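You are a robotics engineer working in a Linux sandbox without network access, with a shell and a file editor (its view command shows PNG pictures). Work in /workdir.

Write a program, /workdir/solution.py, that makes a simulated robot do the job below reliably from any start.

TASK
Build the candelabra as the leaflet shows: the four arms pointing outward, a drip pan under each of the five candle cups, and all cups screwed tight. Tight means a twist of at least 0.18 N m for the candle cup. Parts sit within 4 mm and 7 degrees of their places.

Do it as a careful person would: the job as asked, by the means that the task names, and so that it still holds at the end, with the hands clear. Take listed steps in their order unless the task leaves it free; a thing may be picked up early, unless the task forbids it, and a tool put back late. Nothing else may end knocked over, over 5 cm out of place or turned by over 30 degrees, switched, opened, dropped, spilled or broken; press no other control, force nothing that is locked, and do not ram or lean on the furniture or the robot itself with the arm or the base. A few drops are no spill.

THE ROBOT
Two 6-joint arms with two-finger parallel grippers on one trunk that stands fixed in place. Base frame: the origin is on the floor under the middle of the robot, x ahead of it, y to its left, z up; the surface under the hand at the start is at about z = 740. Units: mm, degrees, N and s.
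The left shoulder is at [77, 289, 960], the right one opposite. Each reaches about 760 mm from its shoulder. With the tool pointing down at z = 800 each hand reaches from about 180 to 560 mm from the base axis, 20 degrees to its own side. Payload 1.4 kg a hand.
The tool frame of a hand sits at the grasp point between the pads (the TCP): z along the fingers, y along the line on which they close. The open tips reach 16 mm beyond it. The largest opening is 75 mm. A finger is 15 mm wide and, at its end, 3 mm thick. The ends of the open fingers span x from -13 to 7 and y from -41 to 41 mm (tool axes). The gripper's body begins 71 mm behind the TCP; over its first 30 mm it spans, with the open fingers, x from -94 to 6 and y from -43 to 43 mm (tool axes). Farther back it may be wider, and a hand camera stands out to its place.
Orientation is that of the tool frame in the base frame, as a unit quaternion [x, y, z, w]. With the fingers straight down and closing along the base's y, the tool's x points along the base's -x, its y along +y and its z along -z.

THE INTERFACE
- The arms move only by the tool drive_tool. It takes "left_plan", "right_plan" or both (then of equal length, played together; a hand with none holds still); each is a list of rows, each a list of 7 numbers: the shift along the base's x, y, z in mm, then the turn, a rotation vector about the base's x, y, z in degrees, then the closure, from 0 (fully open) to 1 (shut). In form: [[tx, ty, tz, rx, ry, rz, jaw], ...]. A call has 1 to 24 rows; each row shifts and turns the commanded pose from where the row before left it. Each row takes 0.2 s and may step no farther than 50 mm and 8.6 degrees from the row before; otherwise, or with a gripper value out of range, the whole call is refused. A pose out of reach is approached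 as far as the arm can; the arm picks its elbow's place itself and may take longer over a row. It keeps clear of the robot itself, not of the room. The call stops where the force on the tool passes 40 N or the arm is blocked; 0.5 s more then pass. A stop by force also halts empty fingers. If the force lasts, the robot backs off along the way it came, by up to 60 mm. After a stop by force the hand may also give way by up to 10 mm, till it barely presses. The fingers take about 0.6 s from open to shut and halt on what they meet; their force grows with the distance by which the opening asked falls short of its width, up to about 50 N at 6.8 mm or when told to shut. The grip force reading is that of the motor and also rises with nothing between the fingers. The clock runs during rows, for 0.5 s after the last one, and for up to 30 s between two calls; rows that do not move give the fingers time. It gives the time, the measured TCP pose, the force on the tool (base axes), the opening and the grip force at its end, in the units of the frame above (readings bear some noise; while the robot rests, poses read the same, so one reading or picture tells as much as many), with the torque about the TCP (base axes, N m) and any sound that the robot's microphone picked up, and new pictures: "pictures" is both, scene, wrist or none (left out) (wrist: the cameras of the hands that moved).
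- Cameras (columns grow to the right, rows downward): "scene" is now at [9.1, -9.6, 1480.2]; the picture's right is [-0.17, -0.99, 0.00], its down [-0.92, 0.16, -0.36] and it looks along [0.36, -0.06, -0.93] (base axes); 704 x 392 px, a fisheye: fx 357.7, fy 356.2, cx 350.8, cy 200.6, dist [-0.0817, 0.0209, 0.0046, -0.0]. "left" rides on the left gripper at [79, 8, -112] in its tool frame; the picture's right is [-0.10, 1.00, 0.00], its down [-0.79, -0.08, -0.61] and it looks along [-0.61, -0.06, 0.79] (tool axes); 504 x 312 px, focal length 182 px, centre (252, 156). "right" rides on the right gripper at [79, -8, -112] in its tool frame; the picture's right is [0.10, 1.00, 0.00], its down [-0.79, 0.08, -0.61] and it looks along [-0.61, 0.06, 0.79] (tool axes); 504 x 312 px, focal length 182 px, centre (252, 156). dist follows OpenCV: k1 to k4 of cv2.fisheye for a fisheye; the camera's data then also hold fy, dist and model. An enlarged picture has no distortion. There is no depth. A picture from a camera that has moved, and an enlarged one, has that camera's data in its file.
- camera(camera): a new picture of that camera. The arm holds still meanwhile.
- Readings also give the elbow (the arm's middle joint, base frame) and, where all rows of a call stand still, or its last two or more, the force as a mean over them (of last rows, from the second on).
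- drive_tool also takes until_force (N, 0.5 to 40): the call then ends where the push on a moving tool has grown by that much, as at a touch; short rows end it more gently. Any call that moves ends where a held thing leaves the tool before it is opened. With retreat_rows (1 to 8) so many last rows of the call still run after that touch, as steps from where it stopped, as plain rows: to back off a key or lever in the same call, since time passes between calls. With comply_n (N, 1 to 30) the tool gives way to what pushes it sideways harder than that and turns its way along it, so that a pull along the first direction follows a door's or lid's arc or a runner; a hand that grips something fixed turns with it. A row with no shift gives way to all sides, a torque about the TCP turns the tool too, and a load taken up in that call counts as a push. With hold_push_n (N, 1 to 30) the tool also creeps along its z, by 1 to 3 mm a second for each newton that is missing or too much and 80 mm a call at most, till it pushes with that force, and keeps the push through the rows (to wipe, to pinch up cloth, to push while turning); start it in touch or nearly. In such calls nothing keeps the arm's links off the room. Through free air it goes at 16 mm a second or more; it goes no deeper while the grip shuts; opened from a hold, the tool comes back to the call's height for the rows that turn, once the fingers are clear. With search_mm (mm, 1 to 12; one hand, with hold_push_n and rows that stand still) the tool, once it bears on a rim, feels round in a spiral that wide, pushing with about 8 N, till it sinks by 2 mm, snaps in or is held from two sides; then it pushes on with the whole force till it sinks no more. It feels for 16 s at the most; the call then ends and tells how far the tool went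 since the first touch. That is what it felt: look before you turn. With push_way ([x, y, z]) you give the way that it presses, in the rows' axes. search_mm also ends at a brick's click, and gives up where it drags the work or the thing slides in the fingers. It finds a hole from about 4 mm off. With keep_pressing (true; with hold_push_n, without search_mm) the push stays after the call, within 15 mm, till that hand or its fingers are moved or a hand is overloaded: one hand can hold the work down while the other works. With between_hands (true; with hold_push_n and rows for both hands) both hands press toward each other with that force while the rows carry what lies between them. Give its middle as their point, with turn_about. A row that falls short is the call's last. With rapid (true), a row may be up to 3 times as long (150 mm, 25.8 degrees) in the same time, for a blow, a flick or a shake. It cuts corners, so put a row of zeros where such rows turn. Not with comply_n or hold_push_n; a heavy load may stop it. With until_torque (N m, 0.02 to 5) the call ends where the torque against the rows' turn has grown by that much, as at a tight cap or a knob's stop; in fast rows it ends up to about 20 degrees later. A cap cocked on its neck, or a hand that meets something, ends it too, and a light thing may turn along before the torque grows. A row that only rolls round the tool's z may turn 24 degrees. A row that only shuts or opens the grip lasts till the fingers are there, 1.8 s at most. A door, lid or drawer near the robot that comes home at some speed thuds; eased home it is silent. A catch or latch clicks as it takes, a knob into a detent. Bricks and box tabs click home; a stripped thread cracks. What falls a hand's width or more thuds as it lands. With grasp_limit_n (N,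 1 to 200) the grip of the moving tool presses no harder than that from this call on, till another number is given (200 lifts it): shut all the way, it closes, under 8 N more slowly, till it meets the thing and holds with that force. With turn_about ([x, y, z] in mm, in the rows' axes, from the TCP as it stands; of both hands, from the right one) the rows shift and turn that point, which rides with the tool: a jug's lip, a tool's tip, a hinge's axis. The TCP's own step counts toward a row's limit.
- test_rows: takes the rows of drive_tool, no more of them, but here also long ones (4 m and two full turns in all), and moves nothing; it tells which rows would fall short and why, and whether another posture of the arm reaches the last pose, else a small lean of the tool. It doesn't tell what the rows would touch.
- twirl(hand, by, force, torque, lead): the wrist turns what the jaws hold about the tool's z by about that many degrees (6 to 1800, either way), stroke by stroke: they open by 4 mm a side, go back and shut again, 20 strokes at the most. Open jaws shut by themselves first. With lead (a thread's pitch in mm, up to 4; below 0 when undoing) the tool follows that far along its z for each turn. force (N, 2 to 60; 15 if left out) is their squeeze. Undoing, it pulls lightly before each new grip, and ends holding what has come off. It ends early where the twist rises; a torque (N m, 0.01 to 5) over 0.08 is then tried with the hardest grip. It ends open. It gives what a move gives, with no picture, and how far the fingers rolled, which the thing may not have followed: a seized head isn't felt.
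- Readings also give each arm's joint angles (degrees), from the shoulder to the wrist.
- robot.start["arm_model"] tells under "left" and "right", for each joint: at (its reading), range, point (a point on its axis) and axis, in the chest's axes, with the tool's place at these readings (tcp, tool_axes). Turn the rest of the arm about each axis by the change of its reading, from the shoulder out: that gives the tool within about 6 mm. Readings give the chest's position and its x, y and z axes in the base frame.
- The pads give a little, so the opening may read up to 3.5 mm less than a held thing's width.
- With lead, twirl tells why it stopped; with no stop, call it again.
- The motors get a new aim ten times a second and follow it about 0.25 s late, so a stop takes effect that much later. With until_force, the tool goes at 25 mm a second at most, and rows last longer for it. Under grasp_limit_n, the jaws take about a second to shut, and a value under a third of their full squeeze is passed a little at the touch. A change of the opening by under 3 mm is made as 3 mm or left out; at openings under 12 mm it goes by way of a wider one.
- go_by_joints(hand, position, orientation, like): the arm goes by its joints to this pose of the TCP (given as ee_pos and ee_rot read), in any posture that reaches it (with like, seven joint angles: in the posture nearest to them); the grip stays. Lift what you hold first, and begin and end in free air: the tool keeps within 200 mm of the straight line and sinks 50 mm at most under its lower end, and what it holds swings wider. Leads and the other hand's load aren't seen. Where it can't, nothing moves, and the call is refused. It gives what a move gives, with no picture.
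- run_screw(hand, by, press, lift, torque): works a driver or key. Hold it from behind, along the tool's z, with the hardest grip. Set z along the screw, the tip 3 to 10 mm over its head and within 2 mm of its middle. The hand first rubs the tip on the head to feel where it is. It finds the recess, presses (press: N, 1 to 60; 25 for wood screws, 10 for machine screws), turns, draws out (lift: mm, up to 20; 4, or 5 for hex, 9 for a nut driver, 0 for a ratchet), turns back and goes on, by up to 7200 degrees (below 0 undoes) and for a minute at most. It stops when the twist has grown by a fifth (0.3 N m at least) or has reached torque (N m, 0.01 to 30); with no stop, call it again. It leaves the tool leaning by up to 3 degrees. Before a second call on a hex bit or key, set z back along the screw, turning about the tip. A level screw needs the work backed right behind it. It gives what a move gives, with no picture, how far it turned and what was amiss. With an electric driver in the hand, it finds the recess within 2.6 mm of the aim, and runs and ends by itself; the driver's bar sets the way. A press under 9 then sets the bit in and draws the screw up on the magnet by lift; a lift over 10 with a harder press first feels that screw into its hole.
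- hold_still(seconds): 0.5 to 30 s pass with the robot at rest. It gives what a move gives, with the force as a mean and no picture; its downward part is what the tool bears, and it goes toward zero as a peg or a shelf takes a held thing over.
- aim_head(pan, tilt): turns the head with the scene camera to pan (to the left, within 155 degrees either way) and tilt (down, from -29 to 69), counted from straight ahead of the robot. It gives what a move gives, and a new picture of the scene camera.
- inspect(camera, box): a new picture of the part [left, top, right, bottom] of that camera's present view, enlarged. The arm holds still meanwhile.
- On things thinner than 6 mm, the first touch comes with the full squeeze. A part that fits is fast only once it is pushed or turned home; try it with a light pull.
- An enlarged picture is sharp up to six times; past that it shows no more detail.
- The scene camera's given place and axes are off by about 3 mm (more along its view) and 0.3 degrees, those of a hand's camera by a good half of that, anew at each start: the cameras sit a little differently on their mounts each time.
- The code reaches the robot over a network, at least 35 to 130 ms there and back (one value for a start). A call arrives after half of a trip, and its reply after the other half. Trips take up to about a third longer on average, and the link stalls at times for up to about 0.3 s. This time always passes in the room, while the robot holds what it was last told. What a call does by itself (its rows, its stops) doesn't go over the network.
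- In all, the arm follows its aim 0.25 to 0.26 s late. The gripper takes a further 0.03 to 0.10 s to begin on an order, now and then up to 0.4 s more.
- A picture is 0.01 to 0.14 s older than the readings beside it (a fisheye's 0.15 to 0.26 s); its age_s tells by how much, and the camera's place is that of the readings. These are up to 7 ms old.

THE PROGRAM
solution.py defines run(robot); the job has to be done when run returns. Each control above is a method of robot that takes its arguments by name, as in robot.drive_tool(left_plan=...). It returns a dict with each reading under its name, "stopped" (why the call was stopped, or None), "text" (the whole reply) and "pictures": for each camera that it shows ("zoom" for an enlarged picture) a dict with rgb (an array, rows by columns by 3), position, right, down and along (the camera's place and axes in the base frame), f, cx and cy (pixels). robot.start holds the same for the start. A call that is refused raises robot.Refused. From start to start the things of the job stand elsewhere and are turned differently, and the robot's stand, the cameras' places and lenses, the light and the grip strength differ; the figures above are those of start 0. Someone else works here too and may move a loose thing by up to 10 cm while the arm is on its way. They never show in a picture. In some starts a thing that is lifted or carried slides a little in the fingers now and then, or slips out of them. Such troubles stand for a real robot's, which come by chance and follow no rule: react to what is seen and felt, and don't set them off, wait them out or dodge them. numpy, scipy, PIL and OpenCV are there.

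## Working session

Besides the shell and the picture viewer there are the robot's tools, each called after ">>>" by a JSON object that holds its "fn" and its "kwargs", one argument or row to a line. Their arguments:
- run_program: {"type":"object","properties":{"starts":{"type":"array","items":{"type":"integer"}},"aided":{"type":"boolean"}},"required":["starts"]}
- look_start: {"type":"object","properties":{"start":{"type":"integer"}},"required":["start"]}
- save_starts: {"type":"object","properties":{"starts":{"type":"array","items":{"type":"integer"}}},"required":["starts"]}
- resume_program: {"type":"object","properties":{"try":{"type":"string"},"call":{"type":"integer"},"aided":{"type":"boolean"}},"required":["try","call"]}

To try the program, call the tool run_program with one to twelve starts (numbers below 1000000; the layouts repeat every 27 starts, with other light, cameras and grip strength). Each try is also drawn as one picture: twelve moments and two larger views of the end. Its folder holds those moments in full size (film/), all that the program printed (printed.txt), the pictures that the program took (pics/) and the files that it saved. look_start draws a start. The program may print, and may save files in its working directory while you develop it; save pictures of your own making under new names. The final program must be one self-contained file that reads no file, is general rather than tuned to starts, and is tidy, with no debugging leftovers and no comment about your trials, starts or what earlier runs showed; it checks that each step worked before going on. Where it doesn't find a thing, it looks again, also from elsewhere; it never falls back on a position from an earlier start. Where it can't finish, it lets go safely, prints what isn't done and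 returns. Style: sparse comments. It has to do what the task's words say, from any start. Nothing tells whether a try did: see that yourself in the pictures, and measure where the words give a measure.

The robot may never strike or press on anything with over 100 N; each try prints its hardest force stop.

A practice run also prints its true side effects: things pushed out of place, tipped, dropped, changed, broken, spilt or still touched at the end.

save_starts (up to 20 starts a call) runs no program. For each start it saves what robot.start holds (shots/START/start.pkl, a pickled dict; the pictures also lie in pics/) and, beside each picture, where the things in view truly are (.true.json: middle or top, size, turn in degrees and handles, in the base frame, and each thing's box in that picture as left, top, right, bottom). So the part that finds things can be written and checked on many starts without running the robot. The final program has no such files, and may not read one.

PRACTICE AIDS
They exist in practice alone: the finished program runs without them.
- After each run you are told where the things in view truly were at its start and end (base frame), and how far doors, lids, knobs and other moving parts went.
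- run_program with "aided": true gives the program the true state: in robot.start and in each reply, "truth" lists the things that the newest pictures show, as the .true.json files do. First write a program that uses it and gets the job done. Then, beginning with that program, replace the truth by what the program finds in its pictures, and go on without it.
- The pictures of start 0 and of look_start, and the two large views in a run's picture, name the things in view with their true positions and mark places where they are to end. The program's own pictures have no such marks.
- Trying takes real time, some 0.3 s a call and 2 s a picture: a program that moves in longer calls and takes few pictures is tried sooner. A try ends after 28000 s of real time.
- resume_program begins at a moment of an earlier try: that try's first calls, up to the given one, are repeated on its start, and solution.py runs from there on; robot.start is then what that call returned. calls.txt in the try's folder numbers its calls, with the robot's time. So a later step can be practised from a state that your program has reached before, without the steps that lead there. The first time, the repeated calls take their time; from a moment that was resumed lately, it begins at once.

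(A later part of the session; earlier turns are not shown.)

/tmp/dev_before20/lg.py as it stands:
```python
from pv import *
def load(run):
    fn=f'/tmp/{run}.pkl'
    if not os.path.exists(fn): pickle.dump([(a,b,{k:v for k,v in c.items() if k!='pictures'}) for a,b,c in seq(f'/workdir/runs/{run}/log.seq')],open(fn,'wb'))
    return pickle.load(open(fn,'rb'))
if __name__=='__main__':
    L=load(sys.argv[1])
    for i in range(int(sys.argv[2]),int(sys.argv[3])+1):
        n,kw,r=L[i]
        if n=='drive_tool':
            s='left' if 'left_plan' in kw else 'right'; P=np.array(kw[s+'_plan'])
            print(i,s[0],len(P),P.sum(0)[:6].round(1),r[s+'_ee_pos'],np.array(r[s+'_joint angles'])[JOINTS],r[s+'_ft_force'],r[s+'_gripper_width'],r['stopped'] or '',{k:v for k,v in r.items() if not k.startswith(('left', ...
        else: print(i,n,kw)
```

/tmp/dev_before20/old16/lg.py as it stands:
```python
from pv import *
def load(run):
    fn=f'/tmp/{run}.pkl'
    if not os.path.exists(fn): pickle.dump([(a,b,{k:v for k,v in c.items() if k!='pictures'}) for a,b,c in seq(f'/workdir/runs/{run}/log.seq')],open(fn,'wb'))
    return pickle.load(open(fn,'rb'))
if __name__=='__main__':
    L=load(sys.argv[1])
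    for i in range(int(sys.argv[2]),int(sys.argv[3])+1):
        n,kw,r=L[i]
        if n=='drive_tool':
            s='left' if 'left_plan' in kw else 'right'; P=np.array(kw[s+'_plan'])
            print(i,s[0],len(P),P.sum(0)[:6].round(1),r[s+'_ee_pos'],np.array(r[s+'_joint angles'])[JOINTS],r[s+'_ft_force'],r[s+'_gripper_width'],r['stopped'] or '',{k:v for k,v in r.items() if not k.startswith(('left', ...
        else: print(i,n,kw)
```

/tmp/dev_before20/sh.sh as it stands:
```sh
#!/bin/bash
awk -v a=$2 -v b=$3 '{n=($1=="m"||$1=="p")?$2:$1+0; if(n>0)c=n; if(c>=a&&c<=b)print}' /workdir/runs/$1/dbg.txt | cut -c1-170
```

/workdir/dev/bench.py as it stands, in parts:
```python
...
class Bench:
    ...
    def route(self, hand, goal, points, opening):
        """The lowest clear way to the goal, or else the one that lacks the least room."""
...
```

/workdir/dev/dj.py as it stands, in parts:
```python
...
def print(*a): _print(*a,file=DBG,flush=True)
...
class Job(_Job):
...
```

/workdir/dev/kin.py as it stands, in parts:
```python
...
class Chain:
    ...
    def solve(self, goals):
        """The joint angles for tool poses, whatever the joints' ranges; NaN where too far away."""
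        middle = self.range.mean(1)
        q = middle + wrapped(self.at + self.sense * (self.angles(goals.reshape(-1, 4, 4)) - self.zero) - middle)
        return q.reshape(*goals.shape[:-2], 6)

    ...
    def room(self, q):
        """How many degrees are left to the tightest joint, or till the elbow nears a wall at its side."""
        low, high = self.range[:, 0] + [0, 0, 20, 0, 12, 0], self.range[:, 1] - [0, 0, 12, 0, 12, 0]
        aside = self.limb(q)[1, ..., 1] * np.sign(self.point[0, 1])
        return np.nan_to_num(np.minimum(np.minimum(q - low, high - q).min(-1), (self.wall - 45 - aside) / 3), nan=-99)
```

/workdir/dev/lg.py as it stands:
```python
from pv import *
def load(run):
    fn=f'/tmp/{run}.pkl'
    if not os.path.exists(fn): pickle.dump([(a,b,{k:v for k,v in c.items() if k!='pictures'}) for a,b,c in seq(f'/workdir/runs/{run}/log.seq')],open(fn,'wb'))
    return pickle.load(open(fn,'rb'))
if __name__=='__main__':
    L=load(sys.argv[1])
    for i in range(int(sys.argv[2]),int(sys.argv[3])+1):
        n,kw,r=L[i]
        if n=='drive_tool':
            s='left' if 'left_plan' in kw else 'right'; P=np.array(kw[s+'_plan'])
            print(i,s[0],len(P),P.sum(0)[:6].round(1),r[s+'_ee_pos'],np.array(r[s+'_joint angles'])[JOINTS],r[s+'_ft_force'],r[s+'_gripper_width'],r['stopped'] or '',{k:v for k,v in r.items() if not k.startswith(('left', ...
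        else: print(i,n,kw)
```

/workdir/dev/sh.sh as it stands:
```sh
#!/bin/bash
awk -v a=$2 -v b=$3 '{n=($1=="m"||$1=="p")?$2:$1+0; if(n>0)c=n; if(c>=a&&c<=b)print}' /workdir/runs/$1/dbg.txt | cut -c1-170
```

>>> {"fn": "run_program", "kwargs": {
  "starts": [2,4,6,8,12,13],
  "aided": true
}}

```text
start 2: the program ran to its end; ended at 1620 s after 1251 calls; force stops 0; side effects: none; picture: runs/021_start2/film.png
truly, at the start (base frame, mm): candelabra foot middle [477.0, 168.0, 830.0], turned -102.0 degrees; chased stem middle [273.0, 504.0, 762.0], turned 178.0 degrees; blue bead middle [435.0, 481.0, 749.0], turned -46.0 degrees; arm hub middle [596.0, 473.0, 753.0], turned -68.0 degrees; flanged neck middle [531.0, 339.0, 758.0], turned 140.0 degrees; scrolled arm middle [329.0, 600.0, 766.0], turned -152.0 degrees; drip pan middle [228.0, 250.0, 746.0], turned 56.0 degrees; scrolled arm middle [277.0, 450.0, 766.0], turned 173.0 degrees; drip pan middle [476.0, -275.0, 746.0], turned 57.0 degrees; scrolled arm middle [372.0, 195.0, 766.0], turned -99.0 degrees; drip pan middle [264.0, 13.0, 746.0], turned -169.0 degrees; scrolled arm middle [306.0, 101.0, 766.0], turned 165.0 degrees; drip pan middle [512.0, -185.0, 746.0], turned -129.0 degrees; drip pan middle [386.0, 1.0, 746.0], turned -103.0 degrees; candle cup middle [495.0, -23.0, 756.0], turned -50.0 degrees; candle cup middle [348.0, 274.0, 756.0], turned -9.0 degrees
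truly, at the end (base frame, mm): candelabra foot middle [365.0, 0.0, 830.0], turned -99.0 degrees; chased stem middle [365.0, 1.0, 796.0], turned 151.0 degrees; blue bead middle [365.0, 0.0, 828.0], turned -117.0 degrees; arm hub middle [365.0, 0.0, 850.0], turned -132.0 degrees; flanged neck middle [365.0, 0.0, 889.0], turned 144.0 degrees; scrolled arm middle [330.0, 32.0, 865.0], turned 138.0 degrees; drip pan middle [308.0, 52.0, 885.0], turned 82.0 degrees; scrolled arm middle [399.0, 34.0, 865.0], turned 43.0 degrees; drip pan middle [421.0, -52.0, 886.0], turned 64.0 degrees; scrolled arm middle [400.0, -32.0, 865.0], turned -43.0 degrees; drip pan middle [420.0, 54.0, 885.0], turned 172.0 degrees; scrolled arm middle [332.0, -34.0, 865.0], turned -134.0 degrees; drip pan middle [365.0, 0.0, 913.0], turned -99.0 degrees; drip pan middle [313.0, -55.0, 885.0], turned -80.0 degrees; candle cup middle [421.0, 54.0, 900.0], turned -43.0 degrees; candle cup middle [365.0, 0.0, 928.0], turned -161.0 degrees
calls 1251 clock 1620 5 troubles

start 4: the program ran to its end; ended at 1450 s after 1133 calls; force stops 0; side effects: none; picture: runs/021_start4/film.png
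truly, at the start (base frame, mm): candelabra foot middle [460.0, -115.0, 830.0], turned -105.0 degrees; chased stem middle [584.0, 302.0, 762.0], turned -124.0 degrees; blue bead middle [521.0, 257.0, 749.0], turned 40.0 degrees; arm hub middle [536.0, 185.0, 753.0], turned 33.0 degrees; flanged neck middle [263.0, -31.0, 758.0], turned -15.0 degrees; scrolled arm middle [252.0, -188.0, 766.0], turned -58.0 degrees; drip pan middle [391.0, 14.0, 746.0], turned 167.0 degrees; scrolled arm middle [440.0, 227.0, 766.0], turned -95.0 degrees; drip pan middle [268.0, -505.0, 746.0], turned 174.0 degrees; scrolled arm middle [368.0, 237.0, 766.0], turned 89.0 degrees; drip pan middle [288.0, -372.0, 746.0], turned 35.0 degrees; scrolled arm middle [443.0, 315.0, 766.0], turned -138.0 degrees; drip pan middle [328.0, -113.0, 746.0], turned 154.0 degrees; drip pan middle [587.0, -421.0, 746.0], turned -135.0 degrees; candle cup middle [331.0, -183.0, 756.0], turned 132.0 degrees; candle cup middle [535.0, -343.0, 756.0], turned -32.0 degrees
truly, at the end (base frame, mm): candelabra foot middle [373.0, -29.0, 830.0], turned -112.0 degrees; chased stem middle [372.0, -30.0, 796.0], turned -147.0 degrees; blue bead middle [373.0, -29.0, 828.0], turned -89.0 degrees; arm hub middle [373.0, -29.0, 850.0], turned 38.0 degrees; flanged neck middle [373.0, -30.0, 889.0], turned -67.0 degrees; scrolled arm middle [335.0, -58.0, 865.0], turned -144.0 degrees; drip pan middle [372.0, -29.0, 913.0], turned 154.0 degrees; scrolled arm middle [403.0, -67.0, 865.0], turned -52.0 degrees; drip pan middle [311.0, -74.0, 885.0], turned -81.0 degrees; scrolled arm middle [412.0, -2.0, 865.0], turned 33.0 degrees; drip pan middle [328.0, 31.0, 886.0], turned 110.0 degrees; scrolled arm middle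 [345.0, 9.0, 865.0], turned 126.0 degrees; drip pan middle [421.0, -90.0, 885.0], turned 173.0 degrees; drip pan middle [437.0, 14.0, 885.0], turned -91.0 degrees; candle cup middle [328.0, 32.0, 901.0], turned 135.0 degrees; candle cup middle [437.0, 14.0, 900.0], turned -9.0 degrees
calls 1133 clock 1450 3 troubles

start 6: the program ran to its end; ended at 1370 s after 1063 calls; force stops 0; side effects: none; picture: runs/021_start6/film.png
truly, at the start (base frame, mm): candelabra foot middle [501.0, 74.0, 830.0], turned -172.0 degrees; chased stem middle [235.0, 243.0, 762.0], turned -24.0 degrees; blue bead middle [461.0, -41.0, 749.0], turned 163.0 degrees; arm hub middle [603.0, 463.0, 753.0], turned 8.0 degrees; flanged neck middle [458.0, 466.0, 758.0], turned 3.0 degrees; scrolled arm middle [353.0, 170.0, 766.0], turned -16.0 degrees; drip pan middle [280.0, 3.0, 746.0], turned 104.0 degrees; scrolled arm middle [272.0, 145.0, 766.0], turned -109.0 degrees; drip pan middle [307.0, -184.0, 746.0], turned 111.0 degrees; scrolled arm middle [492.0, 207.0, 766.0], turned -123.0 degrees; drip pan middle [345.0, -77.0, 746.0], turned -126.0 degrees; scrolled arm middle [528.0, -78.0, 766.0], turned -73.0 degrees; drip pan middle [482.0, -202.0, 746.0], turned -81.0 degrees; drip pan middle [386.0, 102.0, 746.0], turned -66.0 degrees; candle cup middle [288.0, -269.0, 756.0], turned 129.0 degrees; candle cup middle [433.0, -383.0, 756.0], turned 133.0 degrees
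truly, at the end (base frame, mm): candelabra foot middle [365.0, 8.0, 830.0], turned -174.0 degrees; chased stem middle [366.0, 8.0, 796.0], turned -60.0 degrees; blue bead middle [365.0, 9.0, 828.0], turned 175.0 degrees; arm hub middle [366.0, 8.0, 850.0], turned -60.0 degrees; flanged neck middle [366.0, 8.0, 889.0], turned -88.0 degrees; scrolled arm middle [408.0, 31.0, 865.0], turned 28.0 degrees; drip pan middle [366.0, 8.0, 913.0], turned 94.0 degrees; scrolled arm middle [388.0, -34.0, 865.0], turned -62.0 degrees; drip pan middle [299.0, -29.0, 886.0], turned 120.0 degrees; scrolled arm middle [343.0, 51.0, 865.0], turned 117.0 degrees; drip pan middle [401.0, -60.0, 885.0], turned -140.0 degrees; scrolled arm middle [324.0, -15.0, 865.0], turned -152.0 degrees; drip pan middle [331.0, 76.0, 885.0], turned -24.0 degrees; drip pan middle [433.0, 44.0, 886.0], turned -94.0 degrees; candle cup middle [299.0, -28.0, 901.0], turned 107.0 degrees; candle cup middle [402.0, -60.0, 900.0], turned 137.0 degrees
calls 1063 clock 1370 0 troubles

start 8: the program ran to its end; ended at 1434 s after 1133 calls; force stops 0; side effects: none; picture: runs/021_start8/film.png
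truly, at the start (base frame, mm): candelabra foot middle [541.0, 99.0, 830.0], turned 3.0 degrees; chased stem middle [646.0, -81.0, 762.0], turned -162.0 degrees; blue bead middle [402.0, 6.0, 749.0], turned 118.0 degrees; arm hub middle [472.0, 461.0, 753.0], turned 81.0 degrees; flanged neck middle [644.0, 334.0, 758.0], turned -121.0 degrees; scrolled arm middle [639.0, 168.0, 766.0], turned 77.0 degrees; drip pan middle [386.0, -80.0, 746.0], turned -89.0 degrees; scrolled arm middle [524.0, -5.0, 766.0], turned 30.0 degrees; drip pan middle [361.0, -253.0, 746.0], turned -14.0 degrees; scrolled arm middle [343.0, 271.0, 766.0], turned -115.0 degrees; drip pan middle [457.0, -158.0, 746.0], turned -75.0 degrees; scrolled arm middle [555.0, 357.0, 766.0], turned 22.0 degrees; drip pan middle [389.0, 106.0, 746.0], turned 179.0 degrees; drip pan middle [593.0, -277.0, 746.0], turned 40.0 degrees; candle cup middle [523.0, -245.0, 756.0], turned -116.0 degrees; candle cup middle [456.0, -264.0, 756.0], turned 116.0 degrees
truly, at the end (base frame, mm): candelabra foot middle [398.0, 26.0, 830.0], turned 6.0 degrees; chased stem middle [398.0, 26.0, 796.0], turned 126.0 degrees; blue bead middle [398.0, 26.0, 828.0], turned 128.0 degrees; arm hub middle [398.0, 25.0, 850.0], turned 49.0 degrees; flanged neck middle [398.0, 26.0, 889.0], turned -163.0 degrees; scrolled arm middle [433.0, -8.0, 865.0], turned -44.0 degrees; drip pan middle [452.0, 79.0, 885.0], turned -75.0 degrees; scrolled arm middle [431.0, 60.0, 865.0], turned 44.0 degrees; drip pan middle [398.0, 26.0, 913.0], turned 23.0 degrees; scrolled arm middle [363.0, 58.0, 865.0], turned 136.0 degrees; drip pan middle [347.0, -33.0, 886.0], turned -46.0 degrees; scrolled arm middle [366.0, -11.0, 865.0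], turned -132.0 degrees; drip pan middle [342.0, 77.0, 885.0], turned 176.0 degrees; drip pan middle [453.0, -28.0, 885.0], turned 95.0 degrees; candle cup middle [454.0, -28.0, 900.0], turned -95.0 degrees; candle cup middle [347.0, -32.0, 901.0], turned 131.0 degrees
calls 1133 clock 1434 1 troubles

start 12: the program ran to its end; ended at 1624 s after 1216 calls; force stops 0; side effects: none; picture: runs/021_start12/film.png
truly, at the start (base frame, mm): candelabra foot middle [480.0, 201.0, 830.0], turned -58.0 degrees; chased stem middle [292.0, 115.0, 762.0], turned -112.0 degrees; blue bead middle [526.0, 83.0, 749.0], turned 3.0 degrees; arm hub middle [307.0, 548.0, 753.0], turned -36.0 degrees; scrolled arm middle [404.0, 600.0, 766.0], turned -62.0 degrees; drip pan middle [486.0, -70.0, 746.0], turned -58.0 degrees; scrolled arm middle [357.0, 207.0, 766.0], turned -96.0 degrees; drip pan middle [351.0, 307.0, 746.0], turned 32.0 degrees; scrolled arm middle [332.0, 436.0, 773.0], turned -178.0 degrees; drip pan middle [558.0, -233.0, 746.0], turned 57.0 degrees; scrolled arm middle [497.0, 535.0, 766.0], turned -13.0 degrees; drip pan middle [395.0, 8.0, 746.0], turned 87.0 degrees; drip pan middle [269.0, -74.0, 746.0], turned 57.0 degrees; candle cup middle [462.0, 2.0, 756.0], turned -97.0 degrees; candle cup middle [335.0, -48.0, 756.0], turned 178.0 degrees; candle cup middle [369.0, -177.0, 756.0], turned -96.0 degrees
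truly, at the end (base frame, mm): candelabra foot middle [372.0, 37.0, 830.0], turned -57.0 degrees; chased stem middle [372.0, 37.0, 796.0], turned -131.0 degrees; blue bead middle [372.0, 37.0, 828.0], turned -15.0 degrees; arm hub middle [373.0, 37.0, 850.0], turned -138.0 degrees; flanged neck middle [373.0, 37.0, 889.0], turned 145.0 degrees; scrolled arm middle [341.0, 73.0, 865.0], turned 132.0 degrees; drip pan middle [422.0, -22.0, 886.0], turned -49.0 degrees; scrolled arm middle [404.0, 0.0, 865.0], turned -50.0 degrees; drip pan middle [433.0, 84.0, 885.0], turned -21.0 degrees; scrolled arm middle [410.0, 67.0, 865.0], turned 37.0 degrees; drip pan middle [313.0, -12.0, 885.0], turned 118.0 degrees; scrolled arm middle [336.0, 6.0, 865.0], turned -140.0 degrees; drip pan middle [322.0, 94.0, 885.0], turned 78.0 degrees; drip pan middle [373.0, 37.0, 913.0], turned 80.0 degrees; candle cup middle [422.0, -21.0, 901.0], turned -118.0 degrees; candle cup middle [313.0, -13.0, 900.0], turned 168.0 degrees
calls 1216 clock 1624 3 troubles

start 13: the program ran to its end; ended at 1412 s after 1125 calls; force stops 0; side effects: none; picture: runs/021_start13/film.png
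truly, at the start (base frame, mm): candelabra foot middle [471.0, -73.0, 830.0], turned 80.0 degrees; chased stem middle [527.0, -242.0, 762.0], turned -25.0 degrees; blue bead middle [299.0, 214.0, 749.0], turned 118.0 degrees; arm hub middle [546.0, 166.0, 753.0], turned 1.0 degrees; flanged neck middle [456.0, 210.0, 758.0], turned -64.0 degrees; scrolled arm middle [367.0, 270.0, 766.0], turned -113.0 degrees; drip pan middle [441.0, -300.0, 746.0], turned -160.0 degrees; scrolled arm middle [671.0, 159.0, 766.0], turned 54.0 degrees; drip pan middle [339.0, -190.0, 746.0], turned -41.0 degrees; scrolled arm middle [531.0, 84.0, 766.0], turned 45.0 degrees; drip pan middle [303.0, -330.0, 746.0], turned 162.0 degrees; scrolled arm middle [402.0, 340.0, 766.0], turned -179.0 degrees; drip pan middle [485.0, -494.0, 746.0], turned -107.0 degrees; drip pan middle [341.0, -107.0, 746.0], turned -104.0 degrees; candle cup middle [607.0, -490.0, 756.0], turned -173.0 degrees; candle cup middle [406.0, -186.0, 756.0], turned 175.0 degrees
truly, at the end (base frame, mm): candelabra foot middle [362.0, -22.0, 830.0], turned 74.0 degrees; chased stem middle [362.0, -23.0, 796.0], turned 43.0 degrees; blue bead middle [363.0, -23.0, 828.0], turned 95.0 degrees; arm hub middle [363.0, -22.0, 850.0], turned -44.0 degrees; flanged neck middle [363.0, -22.0, 889.0], turned -109.0 degrees; scrolled arm middle [329.0, -56.0, 865.0], turned -137.0 degrees; drip pan middle [310.0, 33.0, 885.0], turned -96.0 degrees; scrolled arm middle [397.0, 11.0, 865.0], turned 43.0 degrees; drip pan middle [362.0, -22.0, 913.0], turned -23.0 degrees; scrolled arm middle [397.0, -56.0, 865.0], turned -44.0 degrees; drip pan middle [418.0, -76.0, 886.0], turned -122.0 degrees; scrolled arm middle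 [330.0, 12.0, 865.0], turned 133.0 degrees; drip pan middle [307.0, -75.0, 886.0], turned -43.0 degrees; drip pan middle [418.0, 31.0, 885.0], turned -100.0 degrees; candle cup middle [419.0, 31.0, 900.0], turned -144.0 degrees; candle cup middle [307.0, -75.0, 901.0], turned 164.0 degrees
calls 1125 clock 1412 2 troubles
```

```bash
cd /workdir/runs; for s in 2 4 6 8 12 13; do echo "== $s"; grep -E "TROUBLE|INJECT|SHOVE|STOP|HEARD|CONFIRM|CAP|Trace|PUT|drive|^real" 021_start$s/dbg.txt | cut -c1-170; done
```

```text
== 2
37 t35 PUT cup
52 t50 TROUBLE the cup was not in its place ['bring_foot', 'clear_away', 'pick', 'pick', 'take', 'take', 'sight_loose']
72 t76 PUT cup
93 t98 PUT cup
115 t120 PUT pan
136 t146 PUT pan
453 t507 INJECT neck [516. 338. 817.]
456 t512 TROUBLE injected ['advance', 'mount', 'pick']
467 t521 SHOVE neck [591. 337. 754.] -0.30
495 t582 PUT neck
516 t609 TROUBLE a move was stopped ['advance', 'mount', 'insert', 'insert', 'travel', 'travel', 'run_along']
517 t610 PUT neck
553 t657 TROUBLE a move was stopped ['advance', 'mount', 'insert', 'insert', 'travel', 'travel', 'run_along']
554 t658 PUT neck
589 t706 TROUBLE a move was stopped ['advance', 'mount', 'insert', 'insert', 'travel', 'travel', 'run_along']
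590 t706 PUT neck
771 t937   drive True h 4.3 [0.   0.   0.25 0.37 0.39] [ 0.05 -0.01]
1007 t1231   drive True h 4.0 [0.   0.   0.31 0.28 0.45] [0.01 0.02]
1084 t1356   drive True h 4.1 [0.   0.   0.34 0.34] [0.01 0.03]
1162 t1475   drive True h 3.9 [0.   0.   0.34 0.5 ] [0.03 0.01]
1245 t1609   drive True h 3.9 [0.   0.   0.34 0.4 ] [ 0.   -0.01]
real 3156 cpu 150 {'inspect': (457, 507, 0), 'drive_tool': (787, 2480, 1612), 'aim_head': (7, 22, 8)}
== 4
38 t33 PUT neck
61 t63 PUT pan
85 t93 PUT pan
157 t181 INJECT bead [498. 265. 807.]
160 t186 TROUBLE injected ['advance', 'mount', 'pick']
295 t336 INJECT arm [364. 227. 827.]
298 t341 TROUBLE injected ['advance', 'mount', 'pick']
309 t352 SHOVE arm [302. 207. 746.] 0.02
501 t592 INJECT pan [ 400. -375.  808.]
504 t597 TROUBLE injected ['advance', 'mount', 'pick']
633 t768   drive True h 4.4 [0.   0.   0.21 0.3  0.19 0.33] [-0.01 -0.03]
877 t1065   drive True h 4.1 [0.   0.   0.26 0.2  0.15 0.34 0.4 ] [0.05 0.  ]
960 t1198   drive True h 4.1 [0.   0.   0.12 0.24 0.33 0.33] [0.   0.02]
1049 t1330   drive True h 4.0 [0.   0.   0.39 0.44] [0.   0.04]
1128 t1441   drive True h 4.0 [0.   0.   0.13 0.14 0.27 0.3  0.28] [0.01 0.02]
real 3024 cpu 115 {'drive_tool': (715, 2432, 1443), 'aim_head': (5, 19, 5), 'hold_still': (1, 3, 2), 'inspect': (412, 452, 0)}
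== 6
37 t35 PUT cup
59 t62 PUT pan
81 t91 PUT pan
104 t119 PUT pan
572 t676   drive True h 4.5 [0.   0.   0.41 0.3 ] [0.01 0.03]
804 t959   drive True h 4.0 [0.   0.   0.33 0.44] [0.04 0.06]
895 t1104   drive True h 4.1 [0.   0.   0.41 0.41] [0.06 0.02]
975 t1228   drive True h 4.0 [0.   0.   0.43 0.32] [0.03 0.01]
1057 t1359   drive True h 4.1 [0.   0.   0.41 0.38] [-0.02  0.02]
real 2845 cpu 104 {'inspect': (375, 380, 0), 'hold_still': (3, 10, 7), 'drive_tool': (684, 2344, 1362), 'aim_head': (1, 4, 1)}
== 8
37 t33 PUT bead
57 t58 PUT cup
80 t89 PUT pan
103 t119 PUT pan
139 t172 INJECT stem [614. -93. 820.]
142 t178 TROUBLE injected ['advance', 'mount', 'pick']
154 t188 SHOVE stem [ 584. -104.  754.] -0.08
620 t752   drive True h 4.7 [0.   0.   0.17 0.31 0.29 0.36] [0.02 0.05]
869 t1036   drive True h 4.1 [0.   0.   0.2  0.16 0.28 0.33 0.4 ] [0.01 0.05]
963 t1176   drive True h 4.0 [0.   0.   0.34 0.24 0.32] [ 0.01 -0.01]
1041 t1293   drive True h 3.9 [0.   0.   0.18 0.24 0.4  0.45] [0.04 0.02]
1128 t1424   drive True h 4.2 [0.   0.   0.11 0.28 0.34 0.37] [0.02 0.  ]
real 2877 cpu 92 {'hold_still': (1, 4, 2), 'drive_tool': (730, 2328, 1428), 'inspect': (399, 445, 0), 'aim_head': (3, 10, 4)}
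== 12
37 t34 PUT cup
59 t57 PUT cup
80 t84 PUT cup
103 t116 PUT pan
126 t148 PUT pan
314 t373 INJECT arm [484. 533. 826.]
317 t378 TROUBLE injected ['advance', 'mount', 'pick']
430 t529 PUT arm
452 t564 PUT arm
667 t840   drive True h 4.5 [0.   0.   0.29 0.23 0.28 0.35 0.33] [0.02 0.03]
678 t858 TROUBLE the pan was not in its place ['advance', 'mount', 'pick', 'pick', 'take', 'take', 'sight_loose']
698 t888 INJECT pan [ 545. -237.  805.]
701 t893 TROUBLE injected ['advance', 'mount', 'pick']
951 t1203   drive True h 4.0 [0.   0.   0.24 0.38 0.44] [0.   0.03]
1042 t1342   drive True h 4.1 [0.   0.   0.43 0.53] [0.02 0.02]
1125 t1480   drive True h 4.0 [0.   0.   0.33 0.41] [0.03 0.01]
1211 t1614   drive True h 3.9 [0.   0.   0.17 0.23 0.35 0.27 0.24] [0.   0.01]
real 3232 cpu 142 {'inspect': (433, 465, 0), 'aim_head': (5, 15, 6), 'drive_tool': (778, 2614, 1618)}
== 13
37 t32 PUT pan
68 t74 INJECT stem [ 497. -245.  820.]
71 t79 TROUBLE injected ['advance', 'mount', 'pick']
82 t87 SHOVE stem [ 531. -243.  754.] -0.07
614 t707   drive True h 4.4 [0.   0.   0.18 0.32 0.24 0.29 0.35] [ 0.03 -0.01]
627 t724 INJECT pan [ 428. -302.  807.]
630 t730 TROUBLE injected ['advance', 'mount', 'pick']
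867 t1008   drive True h 3.9 [0.   0.   0.26 0.27 0.19 0.26 0.31] [ 0.02 -0.02]
957 t1151   drive True h 4.0 [0.   0.   0.32 0.24 0.4 ] [ 0.03 -0.02]
1040 t1281   drive True h 4.1 [0.   0.   0.17 0.16 0.33 0.37] [-0.01  0.  ]
1120 t1403   drive True h 3.9 [0.   0.   0.33 0.37] [ 0.03 -0.01]
real 3009 cpu 110 {'aim_head': (4, 13, 4), 'hold_still': (3, 10, 6), 'inspect': (414, 435, 0), 'drive_tool': (704, 2440, 1402)}
```

```bash
cd /workdir/dev; python3 ins.py 021 | tail -40; cat ins.py
```

```text
2 st be hu ar ar ar ar ne[515 -25 x0.0] ne[552 -25 x0.0] ne[588 -25 x0.0] ne pa cu pa pa pa pa cu cu cu cu
4 st be hu ar ar ar ar ne pa cu pa pa pa pa cu cu cu cu
6 st be hu ar ar ar ar ne pa cu pa pa pa pa cu cu cu cu
8 st be hu ar ar ar ar ne pa cu pa pa pa pa cu[788 110 x2.0] cu cu cu
12 st be hu ar ar ar ar ne pa cu pa pa pa pa cu cu cu cu
13 st[109 -15 x2.0] be hu ar[251 130 x2.0] ar ar ar[394 140 x3.0] ne pa cu pa pa pa pa cu cu cu cu
import sys,re,glob
for d in sorted(glob.glob('/workdir/runs/%s_start*'%sys.argv[1]),key=lambda s:int(s.split('start')[1])):
    o=[];cur=None
    for l in open(d+'/dbg.txt'):
        if ' TAKE ' in l: w=l.split(); side=l.split('] ')[1][0]; lean=w[w.index('lean')+1]
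        if ' INSERT ' in l: w=l.split(); cur=[w[0],w[3],0]
        elif cur and ' measure ' in l: cur[2]+=1
        elif cur and ' inserted ' in l: o.append('%s%s'%(cur[1][:2],'' if cur[2]==2 else '[%s %s%s x%.1f]'%(cur[0],side,lean,cur[2]/2))); cur=None
    print(d.split('start')[1],' '.join(o))
```

```bash
cd /workdir/dev; ./sh.sh 021_start2 500 518; cat /tmp/tx.py; python3 /tmp/tx.py 021_start2 516 | cut -c1-900
```

```text
     p 500 l 1 [327.9 159.5 765.3] st [-0.3  0.4  1.9] F [ 1.2 -0.4 -1.4] T -0.01 w 19.7 el 116
     p 501 l 1 [327.9 159.7 763.2] st [-0.4  0.2  2.3] F [-0.5 -0.4  0.3] T 0.0 w 19.7 el 116
     p 502 l 1 [327.9 159.8 762.8] st [-0.5  0.   1. ] F [0.4 0.7 4.5] T 0.03 w 19.7 el 116
     p 503 l 1 [327.7 159.8 762.5] st [-0.4 -0.1 -0.4] F [1.  0.5 8.5] T 0.02 w 19.7 el 116
     p 504 l 1 [327.9 160.  762.7] st [-0.3  0.5 -0. ] F [-1.1  0.8  5. ] T -0.01 w 19.7 el 116
     p 505 l 2 [328.5 160.2 761.8] st [-0.9  0.3  0.9] F [0.  0.6 0.8] T 0.02 w 37.9 el 116
     p 506 l 4 [327.9 160.6 808.7] st [-0.3 -0.1  3.9] F [-0.3  0.  -0.5] T 0.01 w 37.9 el 113
     m 507 left neck q0.90 n82 [-0.02  0.66  0.26] [-1.04  0.09  0.14] 
507 t596 TAKE neck [330. 161. 754.] -0.31 left lean 25 head 7 cost 7.5 open 38
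     travel left [347. 163. 825.]
     p 508 l 10 [346.6 162.6 826.7] st [-0.1  0.   2.5] F [-2.3 -0.2  0. ] T 0.03 w 37.9 el 81
     better neck None
509 t599   rematch neck [0. 0.]
     m 509 left neck q0.86 n64 [-1.71  0.47  1.66] [ 0.92  0.63 -0.33] 
     p 510 l 5 [335.  160.9 783.2] st [-0.7  0.9  0.8] F [-0.6  0.4  0. ] T -0.01 w 37.9 el 86
     m 511 left neck q0.84 n97 [-0.15 -1.64  1.14] [ 0.23  0.27 -0.39] 
     p 512 l 4 [330.2 160.6 763.8] st [-1.   0.4  0.6] F [-0.3 -0.7  1.1] T -0.01 w 37.9 el 88
     p 513 l 2 [329.2 160.6 763.4] st [-0.   0.4  1. ] F [ 1.8 -0.3  0.5] T -0.01 w 19.9 el 88
513 t604   width 19.9 22.2 [ 1.8 -0.3  0.5]
     p 514 l 7 [346.2 162.2 821.9] st [-1.1  0.6  4.6] F [ 0.  -0.2 -2.9] T 0.0 w 19.9 el 81
     m 515 left neck q0.85 n88 [0.76 0.08 0.93] [-0.05  0.08  0.4 ] 
515 t606 INSERT neck [363.  -0. 873.]
     travel left [355.   1. 969.]
     p 516 l 38 [317.6 178.7 922.4] st [0. 0. 0.] F [ 1.9 -0.7 -1.6] T 0.0 w 19.9 el 82 off [-63.68 176.8   46.53]
516 t609   inserted [187.92  46.51 108.08] [ 1.9 -0.7 -1.6]
516 t609 TROUBLE a move was stopped ['advance', 'mount', 'insert', 'insert', 'travel', 'travel', 'run_along']
     p 517 l 2 [316.6 178.9 923.9] st [0. 0. 0.] F [ 0.6  0.8 -0.3] T 0.02 w 19.9 el 83
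517 t610 PUT neck
     travel left [331. 160. 818.]
     p 518 l 5 [328.7 160.2 820.2] st [ 2.3 -0.6 -2.1] F [-1.6  1.1 -0.2] T 0.01 w 19.9 el 81
import sys; sys.path.insert(0,'/workdir/dev')
from lg import *
L=load(sys.argv[1])
for i in map(int,sys.argv[2:]):
    n,kw,r=L[i]
    print(i,n,r['text'][:700].replace('\n',' | '))
    if n=='drive_tool':
        s='left' if 'left_plan' in kw else 'right'; P=np.array(kw[s+'_plan']); print(P.round(1)[:24])
516 drive_tool clock: 608.7 | left_ee_pos: [318.4, 179.0, 924.2] | left_ee_rot: [-0.015, 0.974, -0.03, -0.222] | left_ft_force: [1.9, -0.7, -1.6] | left_torque: [0.03, 0.0, 0.0] | left_gripper_width: 19.9 | left_grip_force: 60.4 | left_joint angles: [16.5, 34.4, 0.0, 82.0, 87.3, 79.3, 16.0] | left_elbow: [222.0, 251.9, 1178.0] | left hand out of reach, approached as far as the arm can: row 7 (row 7: joint 4 at its end (1 is at the shoulder); short by 14.0 mm and 0.0 degrees) | right_ee_pos: [325.0, -255.1, 984.0] | right_ee_rot: [-0.451, 0.799, 0.161, 0.363] | right_ft_force: [0.0, 0.5, -0.5] | right_torque: [0.0, 0.01, 0.01] | right_gripper_width: 74.9 | right_grip_force: 0.1 | right_joint angles: [-7.1, -21.7, 0.0, 127.7, 46.3, 50.7, -
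[[  0.1   1.1  21.   -0.1   0.2   0.    1. ]
 [ -0.9   1.2  21.   -0.1   0.2   0.1   1. ]
 [ -3.4   1.8  22.7  -0.   -0.    0.    1. ]
 [ -4.6   2.1  22.5  -0.   -0.    0.    1. ]
 [ -9.7   5.3   8.4  -0.   -0.    0.    1. ]
 [-10.2   5.3   7.9  -0.   -0.    0.    1. ]
 [-10.6   5.3   7.3  -0.   -0.    0.    1. ]
 [-11.    5.3   6.7  -0.   -0.    0.    1. ]
 [-11.4   5.2   6.   -0.   -0.    0.    1. ]
 [-11.7   5.2   5.4  -0.   -0.    0.    1. ]
 [-12.    5.1   4.7  -0.   -0.    0.    1. ]
 [  8.8  -2.7 -12.3   1.1  -5.2  -3.7   1. ]
 [ 10.   -3.8 -10.8   1.   -5.2  -3.5   1. ]
 [ 10.9  -5.   -9.1   0.9  -5.3  -3.3   1. ]
 [ 11.4  -6.2  -7.3   0.8  -5.3  -3.    1. ]
 [ 11.7  -7.5  -5.4   0.6  -5.3  -2.8   1. ]
 [ 11.7  -8.7  -3.5   0.5  -5.4  -2.6   1. ]
 [ 11.4  -9.8  -1.6   0.3  -5.4  -2.4   1. ]
 [ 10.8 -10.8   0.3   0.1  -5.3  -2.1   1. ]
 [ 10.  -11.6   2.1  -0.1  -5.3  -1.9   1. ]
 [  8.9 -12.3   3.9  -0.3  -5.3  -1.7   1. ]
 [  7.7 -12.8   5.6  -0.5  -5.2  -1.4   1. ]
 [  6.3 -13.1   7.1  -0.8  -5.1  -1.2   1. ]
 [  4.7 -13.1   8.5  -1.   -5.   -1.    1. ]]
```

```bash
cd /workdir/dev; ./sh.sh 021_start2 540 630 | grep -v "^     m" | head -80
```

```text
540 t630 stock [('rack', 350, 359, 749, 1.0), ('cup', 331, -180, 757, 1.0), ('cup', 351, -280, 757, 1.0), ('cup', 429, -141, 757, 1.0), ('cup', 347, 273, 757, 1.0), ('cup
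540 t630 TAKE neck [328. 161. 755.] -0.30 left lean 25 head -14 cost 9.6 open 38
     travel left [345. 157. 826.]
     post right [ -45. -256.  245.]
     p 541 r 12 [ 319.4 -258.   986.6] st [-1.  -0.5 -1.2] F [ 0.1 -1.2  0.9] T -0.02 w 74.9 el 128
     p 543 l 27 [345.9 157.1 827.3] st [ 3.6 -2.4 -3.5] F [ 1.6 -0.2  0.2] T -0.07 w 37.9 el 75
     better neck None
544 t644   rematch neck [0. 0.]
     p 545 l 5 [333.4 159.1 782.1] st [ 3.1 -2.7 -3.4] F [ 0.  -0.3  0.7] T 0.01 w 37.9 el 81
     p 547 l 4 [329.5 159.  763.7] st [ 2.3 -1.7 -3. ] F [0.2 0.5 1. ] T 0.0 w 37.9 el 83
     p 548 l 1 [327.6 160.5 763.3] st [ 3.4 -2.1 -2.1] F [ 1.7 -0.4 -0.1] T -0.02 w 37.9 el 83
     p 549 l 1 [328.6 159.8 763.6] st [ 3.5 -1.9 -1.6] F [0.1 0.5 0. ] T -0.04 w 37.9 el 83
     p 550 l 2 [328.9 159.9 764. ] st [ 3.2 -2.  -2. ] F [ 2.3 -2.   0.3] T -0.02 w 19.9 el 84
550 t651   width 19.9 22.2 [ 2.3 -2.   0.3]
     p 551 l 7 [345.1 153.6 823. ] st [2.2 0.5 1.1] F [ 0.6 -0.1 -1. ] T -0.01 w 19.9 el 75
552 t653 INSERT neck [363.  -0. 873.]
     travel left [361.   8. 969.]
     p 553 l 40 [266.4 241.5 944.8] st [0. 0. 0.] F [ 0.5 -1.5 -0.9] T 0.01 w 19.9 el 97 off [-114.43  246.08   68.37]
553 t657   inserted [271.4   68.32 107.28] [ 0.5 -1.5 -0.9]
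553 t657 TROUBLE a move was stopped ['advance', 'mount', 'insert', 'insert', 'travel', 'travel', 'run_along']
     p 554 l 2 [266.6 242.1 945.1] st [0. 0. 0.] F [ 0.1 -0.6 -2. ] T 0.0 w 19.9 el 97
554 t658 PUT neck
     travel left [331. 160. 818.]
     p 555 l 8 [329.7 161.7 820.7] st [ 1.7 -2.  -2.8] F [ 0.9  0.  -0.8] T -0.03 w 19.9 el 82
     p 556 l 1 [332.7 159.1 816.2] st [ 0.3 -1.5 -1. ] F [-1.   1.  -1.3] T -0.01 w 19.9 el 80
     p 558 l 6 [330.2 159.7 769.4] st [ 1.5 -1.5 -1.5] F [ 0.5  0.1 -0.7] T 0.02 w 19.9 el 83
     p 559 l 1 [330.3 159.5 767.2] st [ 1.4 -1.3 -1. ] F [-0.5  0.2 -0.6] T 0.0 w 19.9 el 82
     p 560 l 1 [330.  159.1 765.3] st [ 1.6 -0.8 -0.8] F [-0.4  0.3 -1.3] T -0.01 w 19.9 el 82
     p 561 l 1 [330.1 159.5 763.9] st [ 1.7 -0.8 -1.1] F [-1.6  0.2  0.9] T -0.05 w 19.9 el 82
     p 562 l 1 [330.  159.8 763.9] st [ 1.9 -1.  -2.8] F [ 1.8 -1.   2.8] T -0.01 w 19.9 el 83
     p 563 l 1 [328.6 159.9 763.6] st [ 3.5 -1.1 -4.2] F [ 2.4 -1.7  5.3] T 0.01 w 19.9 el 83
     p 564 l 1 [326.4 159.6 763.9] st [ 3.7 -1.2 -2.8] F [ 2.3 -0.8  3.2] T 0.0 w 19.9 el 84
     p 565 l 2 [326.3 159.2 763.6] st [ 3.8 -0.8 -2.5] F [-0.7  0.9  0.3] T 0.01 w 37.9 el 84
     p 566 l 4 [327.3 158.6 811.7] st [ 2.8 -0.2 -0.7] F [ 0.2 -0.5  0.2] T 0.0 w 37.9 el 82
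     post left [-125.  354.  410.]
     p 568 l 21 [ 240.2  353.9 1152.8] st [ 2.6 -2.2 -3.1] F [ 0.1 -0.5 -1.3] T 0.01 w 74.9 el 93
     post right [-125. -350.  410.]
     p 569 r 12 [ 239.  -352.3 1147.9] st [-0.  -0.3  0.9] F [ 0.1  0.7 -1.4] T 0.03 w 74.9 el 96
578 t680 stock [('rack', 350, 359, 749, 1.0), ('cup', 330, -180, 757, 1.0), ('cup', 351, -280, 757, 1.0), ('cup', 429, -142, 757, 1.0), ('cup', 347, 273, 757, 1.0), ('cup
578 t680 TAKE neck [326. 161. 755.] -0.30 left lean 25 head -14 cost 12.1 open 38
     travel left [343. 157. 826.]
     post right [ -45. -256.  245.]
     p 579 r 12 [ 319.2 -258.4  985.9] st [0.7 0.  0. ] F [ 1.8 -0.9  1.4] T -0.01 w 74.9 el 128
     p 581 l 27 [342.1 157.  825.1] st [ 3.2 -2.5 -2.1] F [-1.4  0.   1.5] T -0.03 w 37.9 el 76
     better neck None
582 t695   rematch neck [0. 0.]
     p 583 l 5 [331.3 158.3 782.5] st [ 2.7 -1.7 -2.4] F [ 0.7 -0.3  1.5] T -0.03 w 37.9 el 82
     p 585 l 4 [325.9 159.5 763.6] st [ 3.4 -1.1 -1.9] F [0.3 0.1 0.3] T 0.01 w 37.9 el 84
     p 586 l 2 [326.  159.6 763.6] st [ 3.3 -1.2 -1.9] F [-0.1  1.   1.7] T -0.03 w 19.9 el 84
586 t700   width 19.9 22.2 [-0.1  1.   1.7]
     p 587 l 7 [341.6 155.3 821.6] st [ 3.1 -0.8  2.2] F [ 0.1 -0.1 -1.7] T 0.0 w 19.9 el 76
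588 t702 INSERT neck [363.  -0. 873.]
     travel left [355.   4. 969.]
     p 589 l 38 [278.  189.7 933.5] st [0. 0. 0.] F [ 1.2 -1.1 -0.7] T 0.04 w 19.9 el 90 off [-102.52  194.52   56.69]
589 t706   inserted [219.89  56.63 107.16] [ 1.2 -1.1 -0.7]
589 t706 TROUBLE a move was stopped ['advance', 'mount', 'insert', 'insert', 'travel', 'travel', 'run_along']
     p 590 l 2 [278.  189.7 933.5] st [0. 0. 0.] F [ 1.1 -1.1 -1.5] T 0.02 w 19.9 el 90
590 t706 PUT neck
     travel left [331. 160. 818.]
     p 591 l 6 [330.2 162.2 819.9] st [ 1.  -2.5 -2.1] F [-0.7  0.4 -1.2] T 0.0 w 19.9 el 82
     p 593 l 7 [330.9 158.7 769.1] st [ 1.3 -1.5 -2.3] F [-2.2  0.7  0.1] T 0.0 w 19.9 el 82
     p 594 l 1 [331.1 159.  767.5] st [ 1.2 -1.8 -2.4] F [-1.6 -0.1  0.5] T -0.04 w 19.9 el 82
     p 595 l 1 [331.4 158.8 764.7] st [ 0.8 -1.9 -1.3] F [-0.4 -0.2 -1. ] T 0.0 w 19.9 el 82
     p 596 l 1 [331.2 158.1 763.8] st [ 0.7 -1.3 -2.1] F [ 3.3 -0.5  1.1] T -0.02 w 19.9 el 82
     p 597 l 1 [330.7 158.1 763.3] st [ 1.1 -1.  -3.3] F [-0.2  0.1  1.7] T 0.03 w 19.9 el 82
     p 598 l 1 [329.9 159.3 763.1] st [ 2.1 -1.8 -4.8] F [-0.4  0.2  5.3] T -0.02 w 19.9 el 82
     p 599 l 1 [327.6 160.  763.7] st [ 3.6 -2.1 -3.9] F [ 3.4 -1.7  2.7] T 0.01 w 19.9 el 83
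     p 600 l 2 [327.3 160.3 763. ] st [ 3.9 -2.5 -3.2] F [-0.6 -0.3  0.2] T -0.04 w 37.9 el 83
     p 601 l 4 [328.8 159.8 812. ] st [ 2.4 -1.9 -2.2] F [-0.1 -0.6 -1.1] T 0.01 w 37.9 el 81
     post left [-125.  354.  410.]
     p 603 l 21 [ 239.6  351.5 1151.4] st [ 2.8 -1.4 -3.3] F [-0.2  0.3  0.3] T 0.02 w 74.9 el 93
     post right [-125. -350.  410.]
     p 604 r 12 [ 241.6 -351.3 1148.2] st [-0.8 -0.7  1.9] F [-0.5 -0.2 -1. ] T 0.02 w 74.9 el 96
613 t727 stock [('rack', 350, 359, 749, 1.0), ('cup', 330, -180, 757, 1.0), ('cup', 351, -280, 757, 1.0), ('cup', 429, -142, 757, 1.0), ('cup', 347, 273, 757, 1.0), ('cup
613 t727 TAKE neck [327. 161. 755.] -0.30 left lean 27 head -10 cost 12.2 open 38
     travel left [345. 165. 826.]
     post right [ -45. -256.  245.]
     p 614 r 12 [ 319.2 -260.3  985.7] st [-0.   1.5  1.3] F [ 0.7 -1.4  0.3] T 0.0 w 74.9 el 128
     p 615 l 21 [345.9 165.2 825.2] st [ 2.2 -1.3 -2.8] F [-3.1  1.   1. ] T 0.0 w 37.9 el 79
     better neck None
```

```bash
cd /workdir/dev; cat rp.py h1.py; cat > h2.py <<'E'
_ra=Job.run_along
def ra(s,hand,route,opening):
    if s.robot.n>=515:
        print(hand.chain.range.T, hand.q, hand.offsets, hand.strain)
        for r,g in zip(route.readings,route.gaps[1:]):
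            q=hand.chain.solve(r); print(r[:3,3].round(),q.round(1),hand.chain.room(q).round(1),round(g,1))
    return _ra(s,hand,route,opening)
Job.run_along=ra
E
timeout 500 python3 rp.py 021_start2 516 h2.py | tail -50
```

```text
"""Offline replay of a run with its own solution.py; usage: rp.py run last_call hookfile"""
import sys,os,types,pickle
run,last=sys.argv[1],int(sys.argv[2])
os.makedirs('/tmp/rp'+run,exist_ok=True); os.chdir('/tmp/rp'+run)
G={'__name__':'sol'}
exec(compile(open(f'/workdir/runs/{run}/solution.py').read(),'sol','exec'),G)
G['REPLAY']=(run,10**6)
G['LAST']=last
class Stop(BaseException): pass
_ga=G['Rec'].__getattr__
def ga(s,name):
    if s.n>=last: raise Stop()
    return _ga(s,name)
G['Rec'].__getattr__=ga
G['pickle']=types.SimpleNamespace(load=pickle.load,dump=lambda *a:None)
G['strip']=lambda r:None
exec(open('/workdir/dev/'+sys.argv[3]).read(),G)
class R:
    class Refused(Exception): pass
    start=None
try: G['run'](R)
except Stop: pass
_m=Job.measure
def measure(s,h,seat,t,d):
    o=_m(s,h,seat,t,d)
    if t is h.held:
        L=t.local; c=inv(L)
        if t.kind=='arm':
            ny=L[:3,1]*np.sign(L[1,1])
            # normal of the arm's plane in the arm's own axes
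            n=L[:3,:3].T@[0,1,0]*np.sign(L[1,1])
            contact=apply(L,np.array([apply(c,np.array([0,0,8.]))[0],0,apply(c,np.array([0,0,8.]))[2]]))
            _print(s.robot.n,h.side,'arm yaw %.1f roll %.1f y %.2f'%(np.degrees(n[0]),np.degrees(n[2]),contact[1]),'at',apply(c,np.array([0,0,8.])).round(0),np.array(o) if o else None)
        else:
            _print(s.robot.n,h.side,t.kind,'roll %.1f y %.2f'%(np.degrees(L[1,2]),apply(L,15*UP)[1]),np.array(o) if o else None)
    return o
Job.measure=measure
CRASH
calls 231 clock 260 1 troubles
```

```bash
cd /workdir/dev; tail -25 /tmp/rp021_start2/dbg.txt | cut -c1-200; diff <(grep -v '^     m' /tmp/rp021_start2/dbg.txt) <(grep -v '^     m' ../runs/021_start2/dbg.txt) | head -20
```

```text
     p 228 l 1 [359.1   4.5 938.9] st [ 0.1 -2.5  0.4] F [-0.5 -1.  -0.4] T 0.0 w 33.6 el 104 off [  0.04   0.47 100.09]
     p 229 l 1 [359.    4.5 936.3] st [ 0.2 -2.7  1.3] F [ 0.6 -1.4 -1.5] T 0.01 w 33.6 el 105 off [ 0.04  0.47 97.51]
     p 230 l 1 [358.9   4.6 934.7] st [ 0.3 -3.   1.2] F [-0.2  0.  -0.4] T 0.04 w 33.6 el 105 off [-0.05  0.53 95.92]
     p 231 l 1 [359.4   4.  934. ] st [-0.1 -2.7  0.2] F [ 1.8 -0.5 -0.3] T 0.0 w 33.6 el 105 off [ 0.44 -0.08 95.22]
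231 t260   inserted [ 0.4  95.22  0.17] [ 1.8 -0.5 -0.3]
Traceback (most recent call last):
  File "sol", line 2164, in run
  File "sol", line 2050, in run
  File "sol", line 2037, in build
  File "sol", line 2029, in thread
  File "sol", line 2025, in fill
  File "sol", line 2118, in persist
  File "sol", line 1595, in persist
  File "sol", line 2116, in f
  File "sol", line 2015, in advance
  File "sol", line 1918, in mount
  File "sol", line 2148, in insert
  File "sol", line 1891, in insert
  File "sol", line 839, in lower
  File "sol", line 2157, in play
  File "sol", line 779, in play
  File "sol", line 2083, in g
AssertionError: (231, 'drive_tool', 'inspect')

real 17 cpu 22 {}
50,51c50,51
<      p 69 r 4 [ 347.1 -141.7  768.7] st [ 0.7  1.1 -0.5] F [-1.4 -1.5  0.9] T -0.02 w 44.9 el 118
<      p 70 r 2 [ 347.8 -141.   768.5] st [ 0.   0.4 -0.3] F [-0.9 -1.1 -0.3] T 0.0 w 25.9 el 118
---
>      p 69 r 4 [ 347.1 -141.7  768.7] st [ 0.7  1.1 -0.6] F [-1.4 -1.5  0.9] T -0.02 w 44.9 el 118
>      p 70 r 2 [ 347.8 -141.   768.5] st [ 0.   0.4 -0.4] F [-0.9 -1.1 -0.3] T 0.0 w 25.9 el 118
56c56
<      p 73 r 6 [ 347.  -280.5  823.6] st [1.3 0.4 1.7] F [ 2.5  0.3 -1.1] T 0.01 w 25.9 el 125
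---
>      p 73 r 6 [ 347.  -280.5  823.6] st [1.2 0.4 1.7] F [ 2.5  0.3 -1.1] T 0.01 w 25.9 el 125
58c58
<      p 76 r 1 [ 346.8 -280.2  773.9] st [ 0.   0.3 -0.2] F [-0.8  0.1  0. ] T 0.01 w 25.9 el 130
---
>      p 76 r 1 [ 346.7 -280.2  773.9] st [ 0.   0.3 -0.2] F [-0.8  0.1  0. ] T 0.01 w 25.9 el 130
60,61c60,61
<      p 78 r 1 [ 346.3 -279.8  771.4] st [ 0.4 -0.3 -1.1] F [0.  1.  0.3] T 0.02 w 25.9 el 130
<      p 79 r 1 [ 347.  -280.5  768.7] st [ 0.   0.2 -0.1] F [ 1.  -0.6 -0.4] T -0.03 w 25.9 el 130
---
>      p 78 r 1 [ 346.3 -279.8  771.4] st [ 0.4 -0.2 -1.1] F [0.  1.  0.3] T 0.02 w 25.9 el 130
>      p 79 r 1 [ 347.  -280.5  768.7] st [-0.   0.2 -0.1] F [ 1.  -0.6 -0.4] T -0.03 w 25.9 el 130
```

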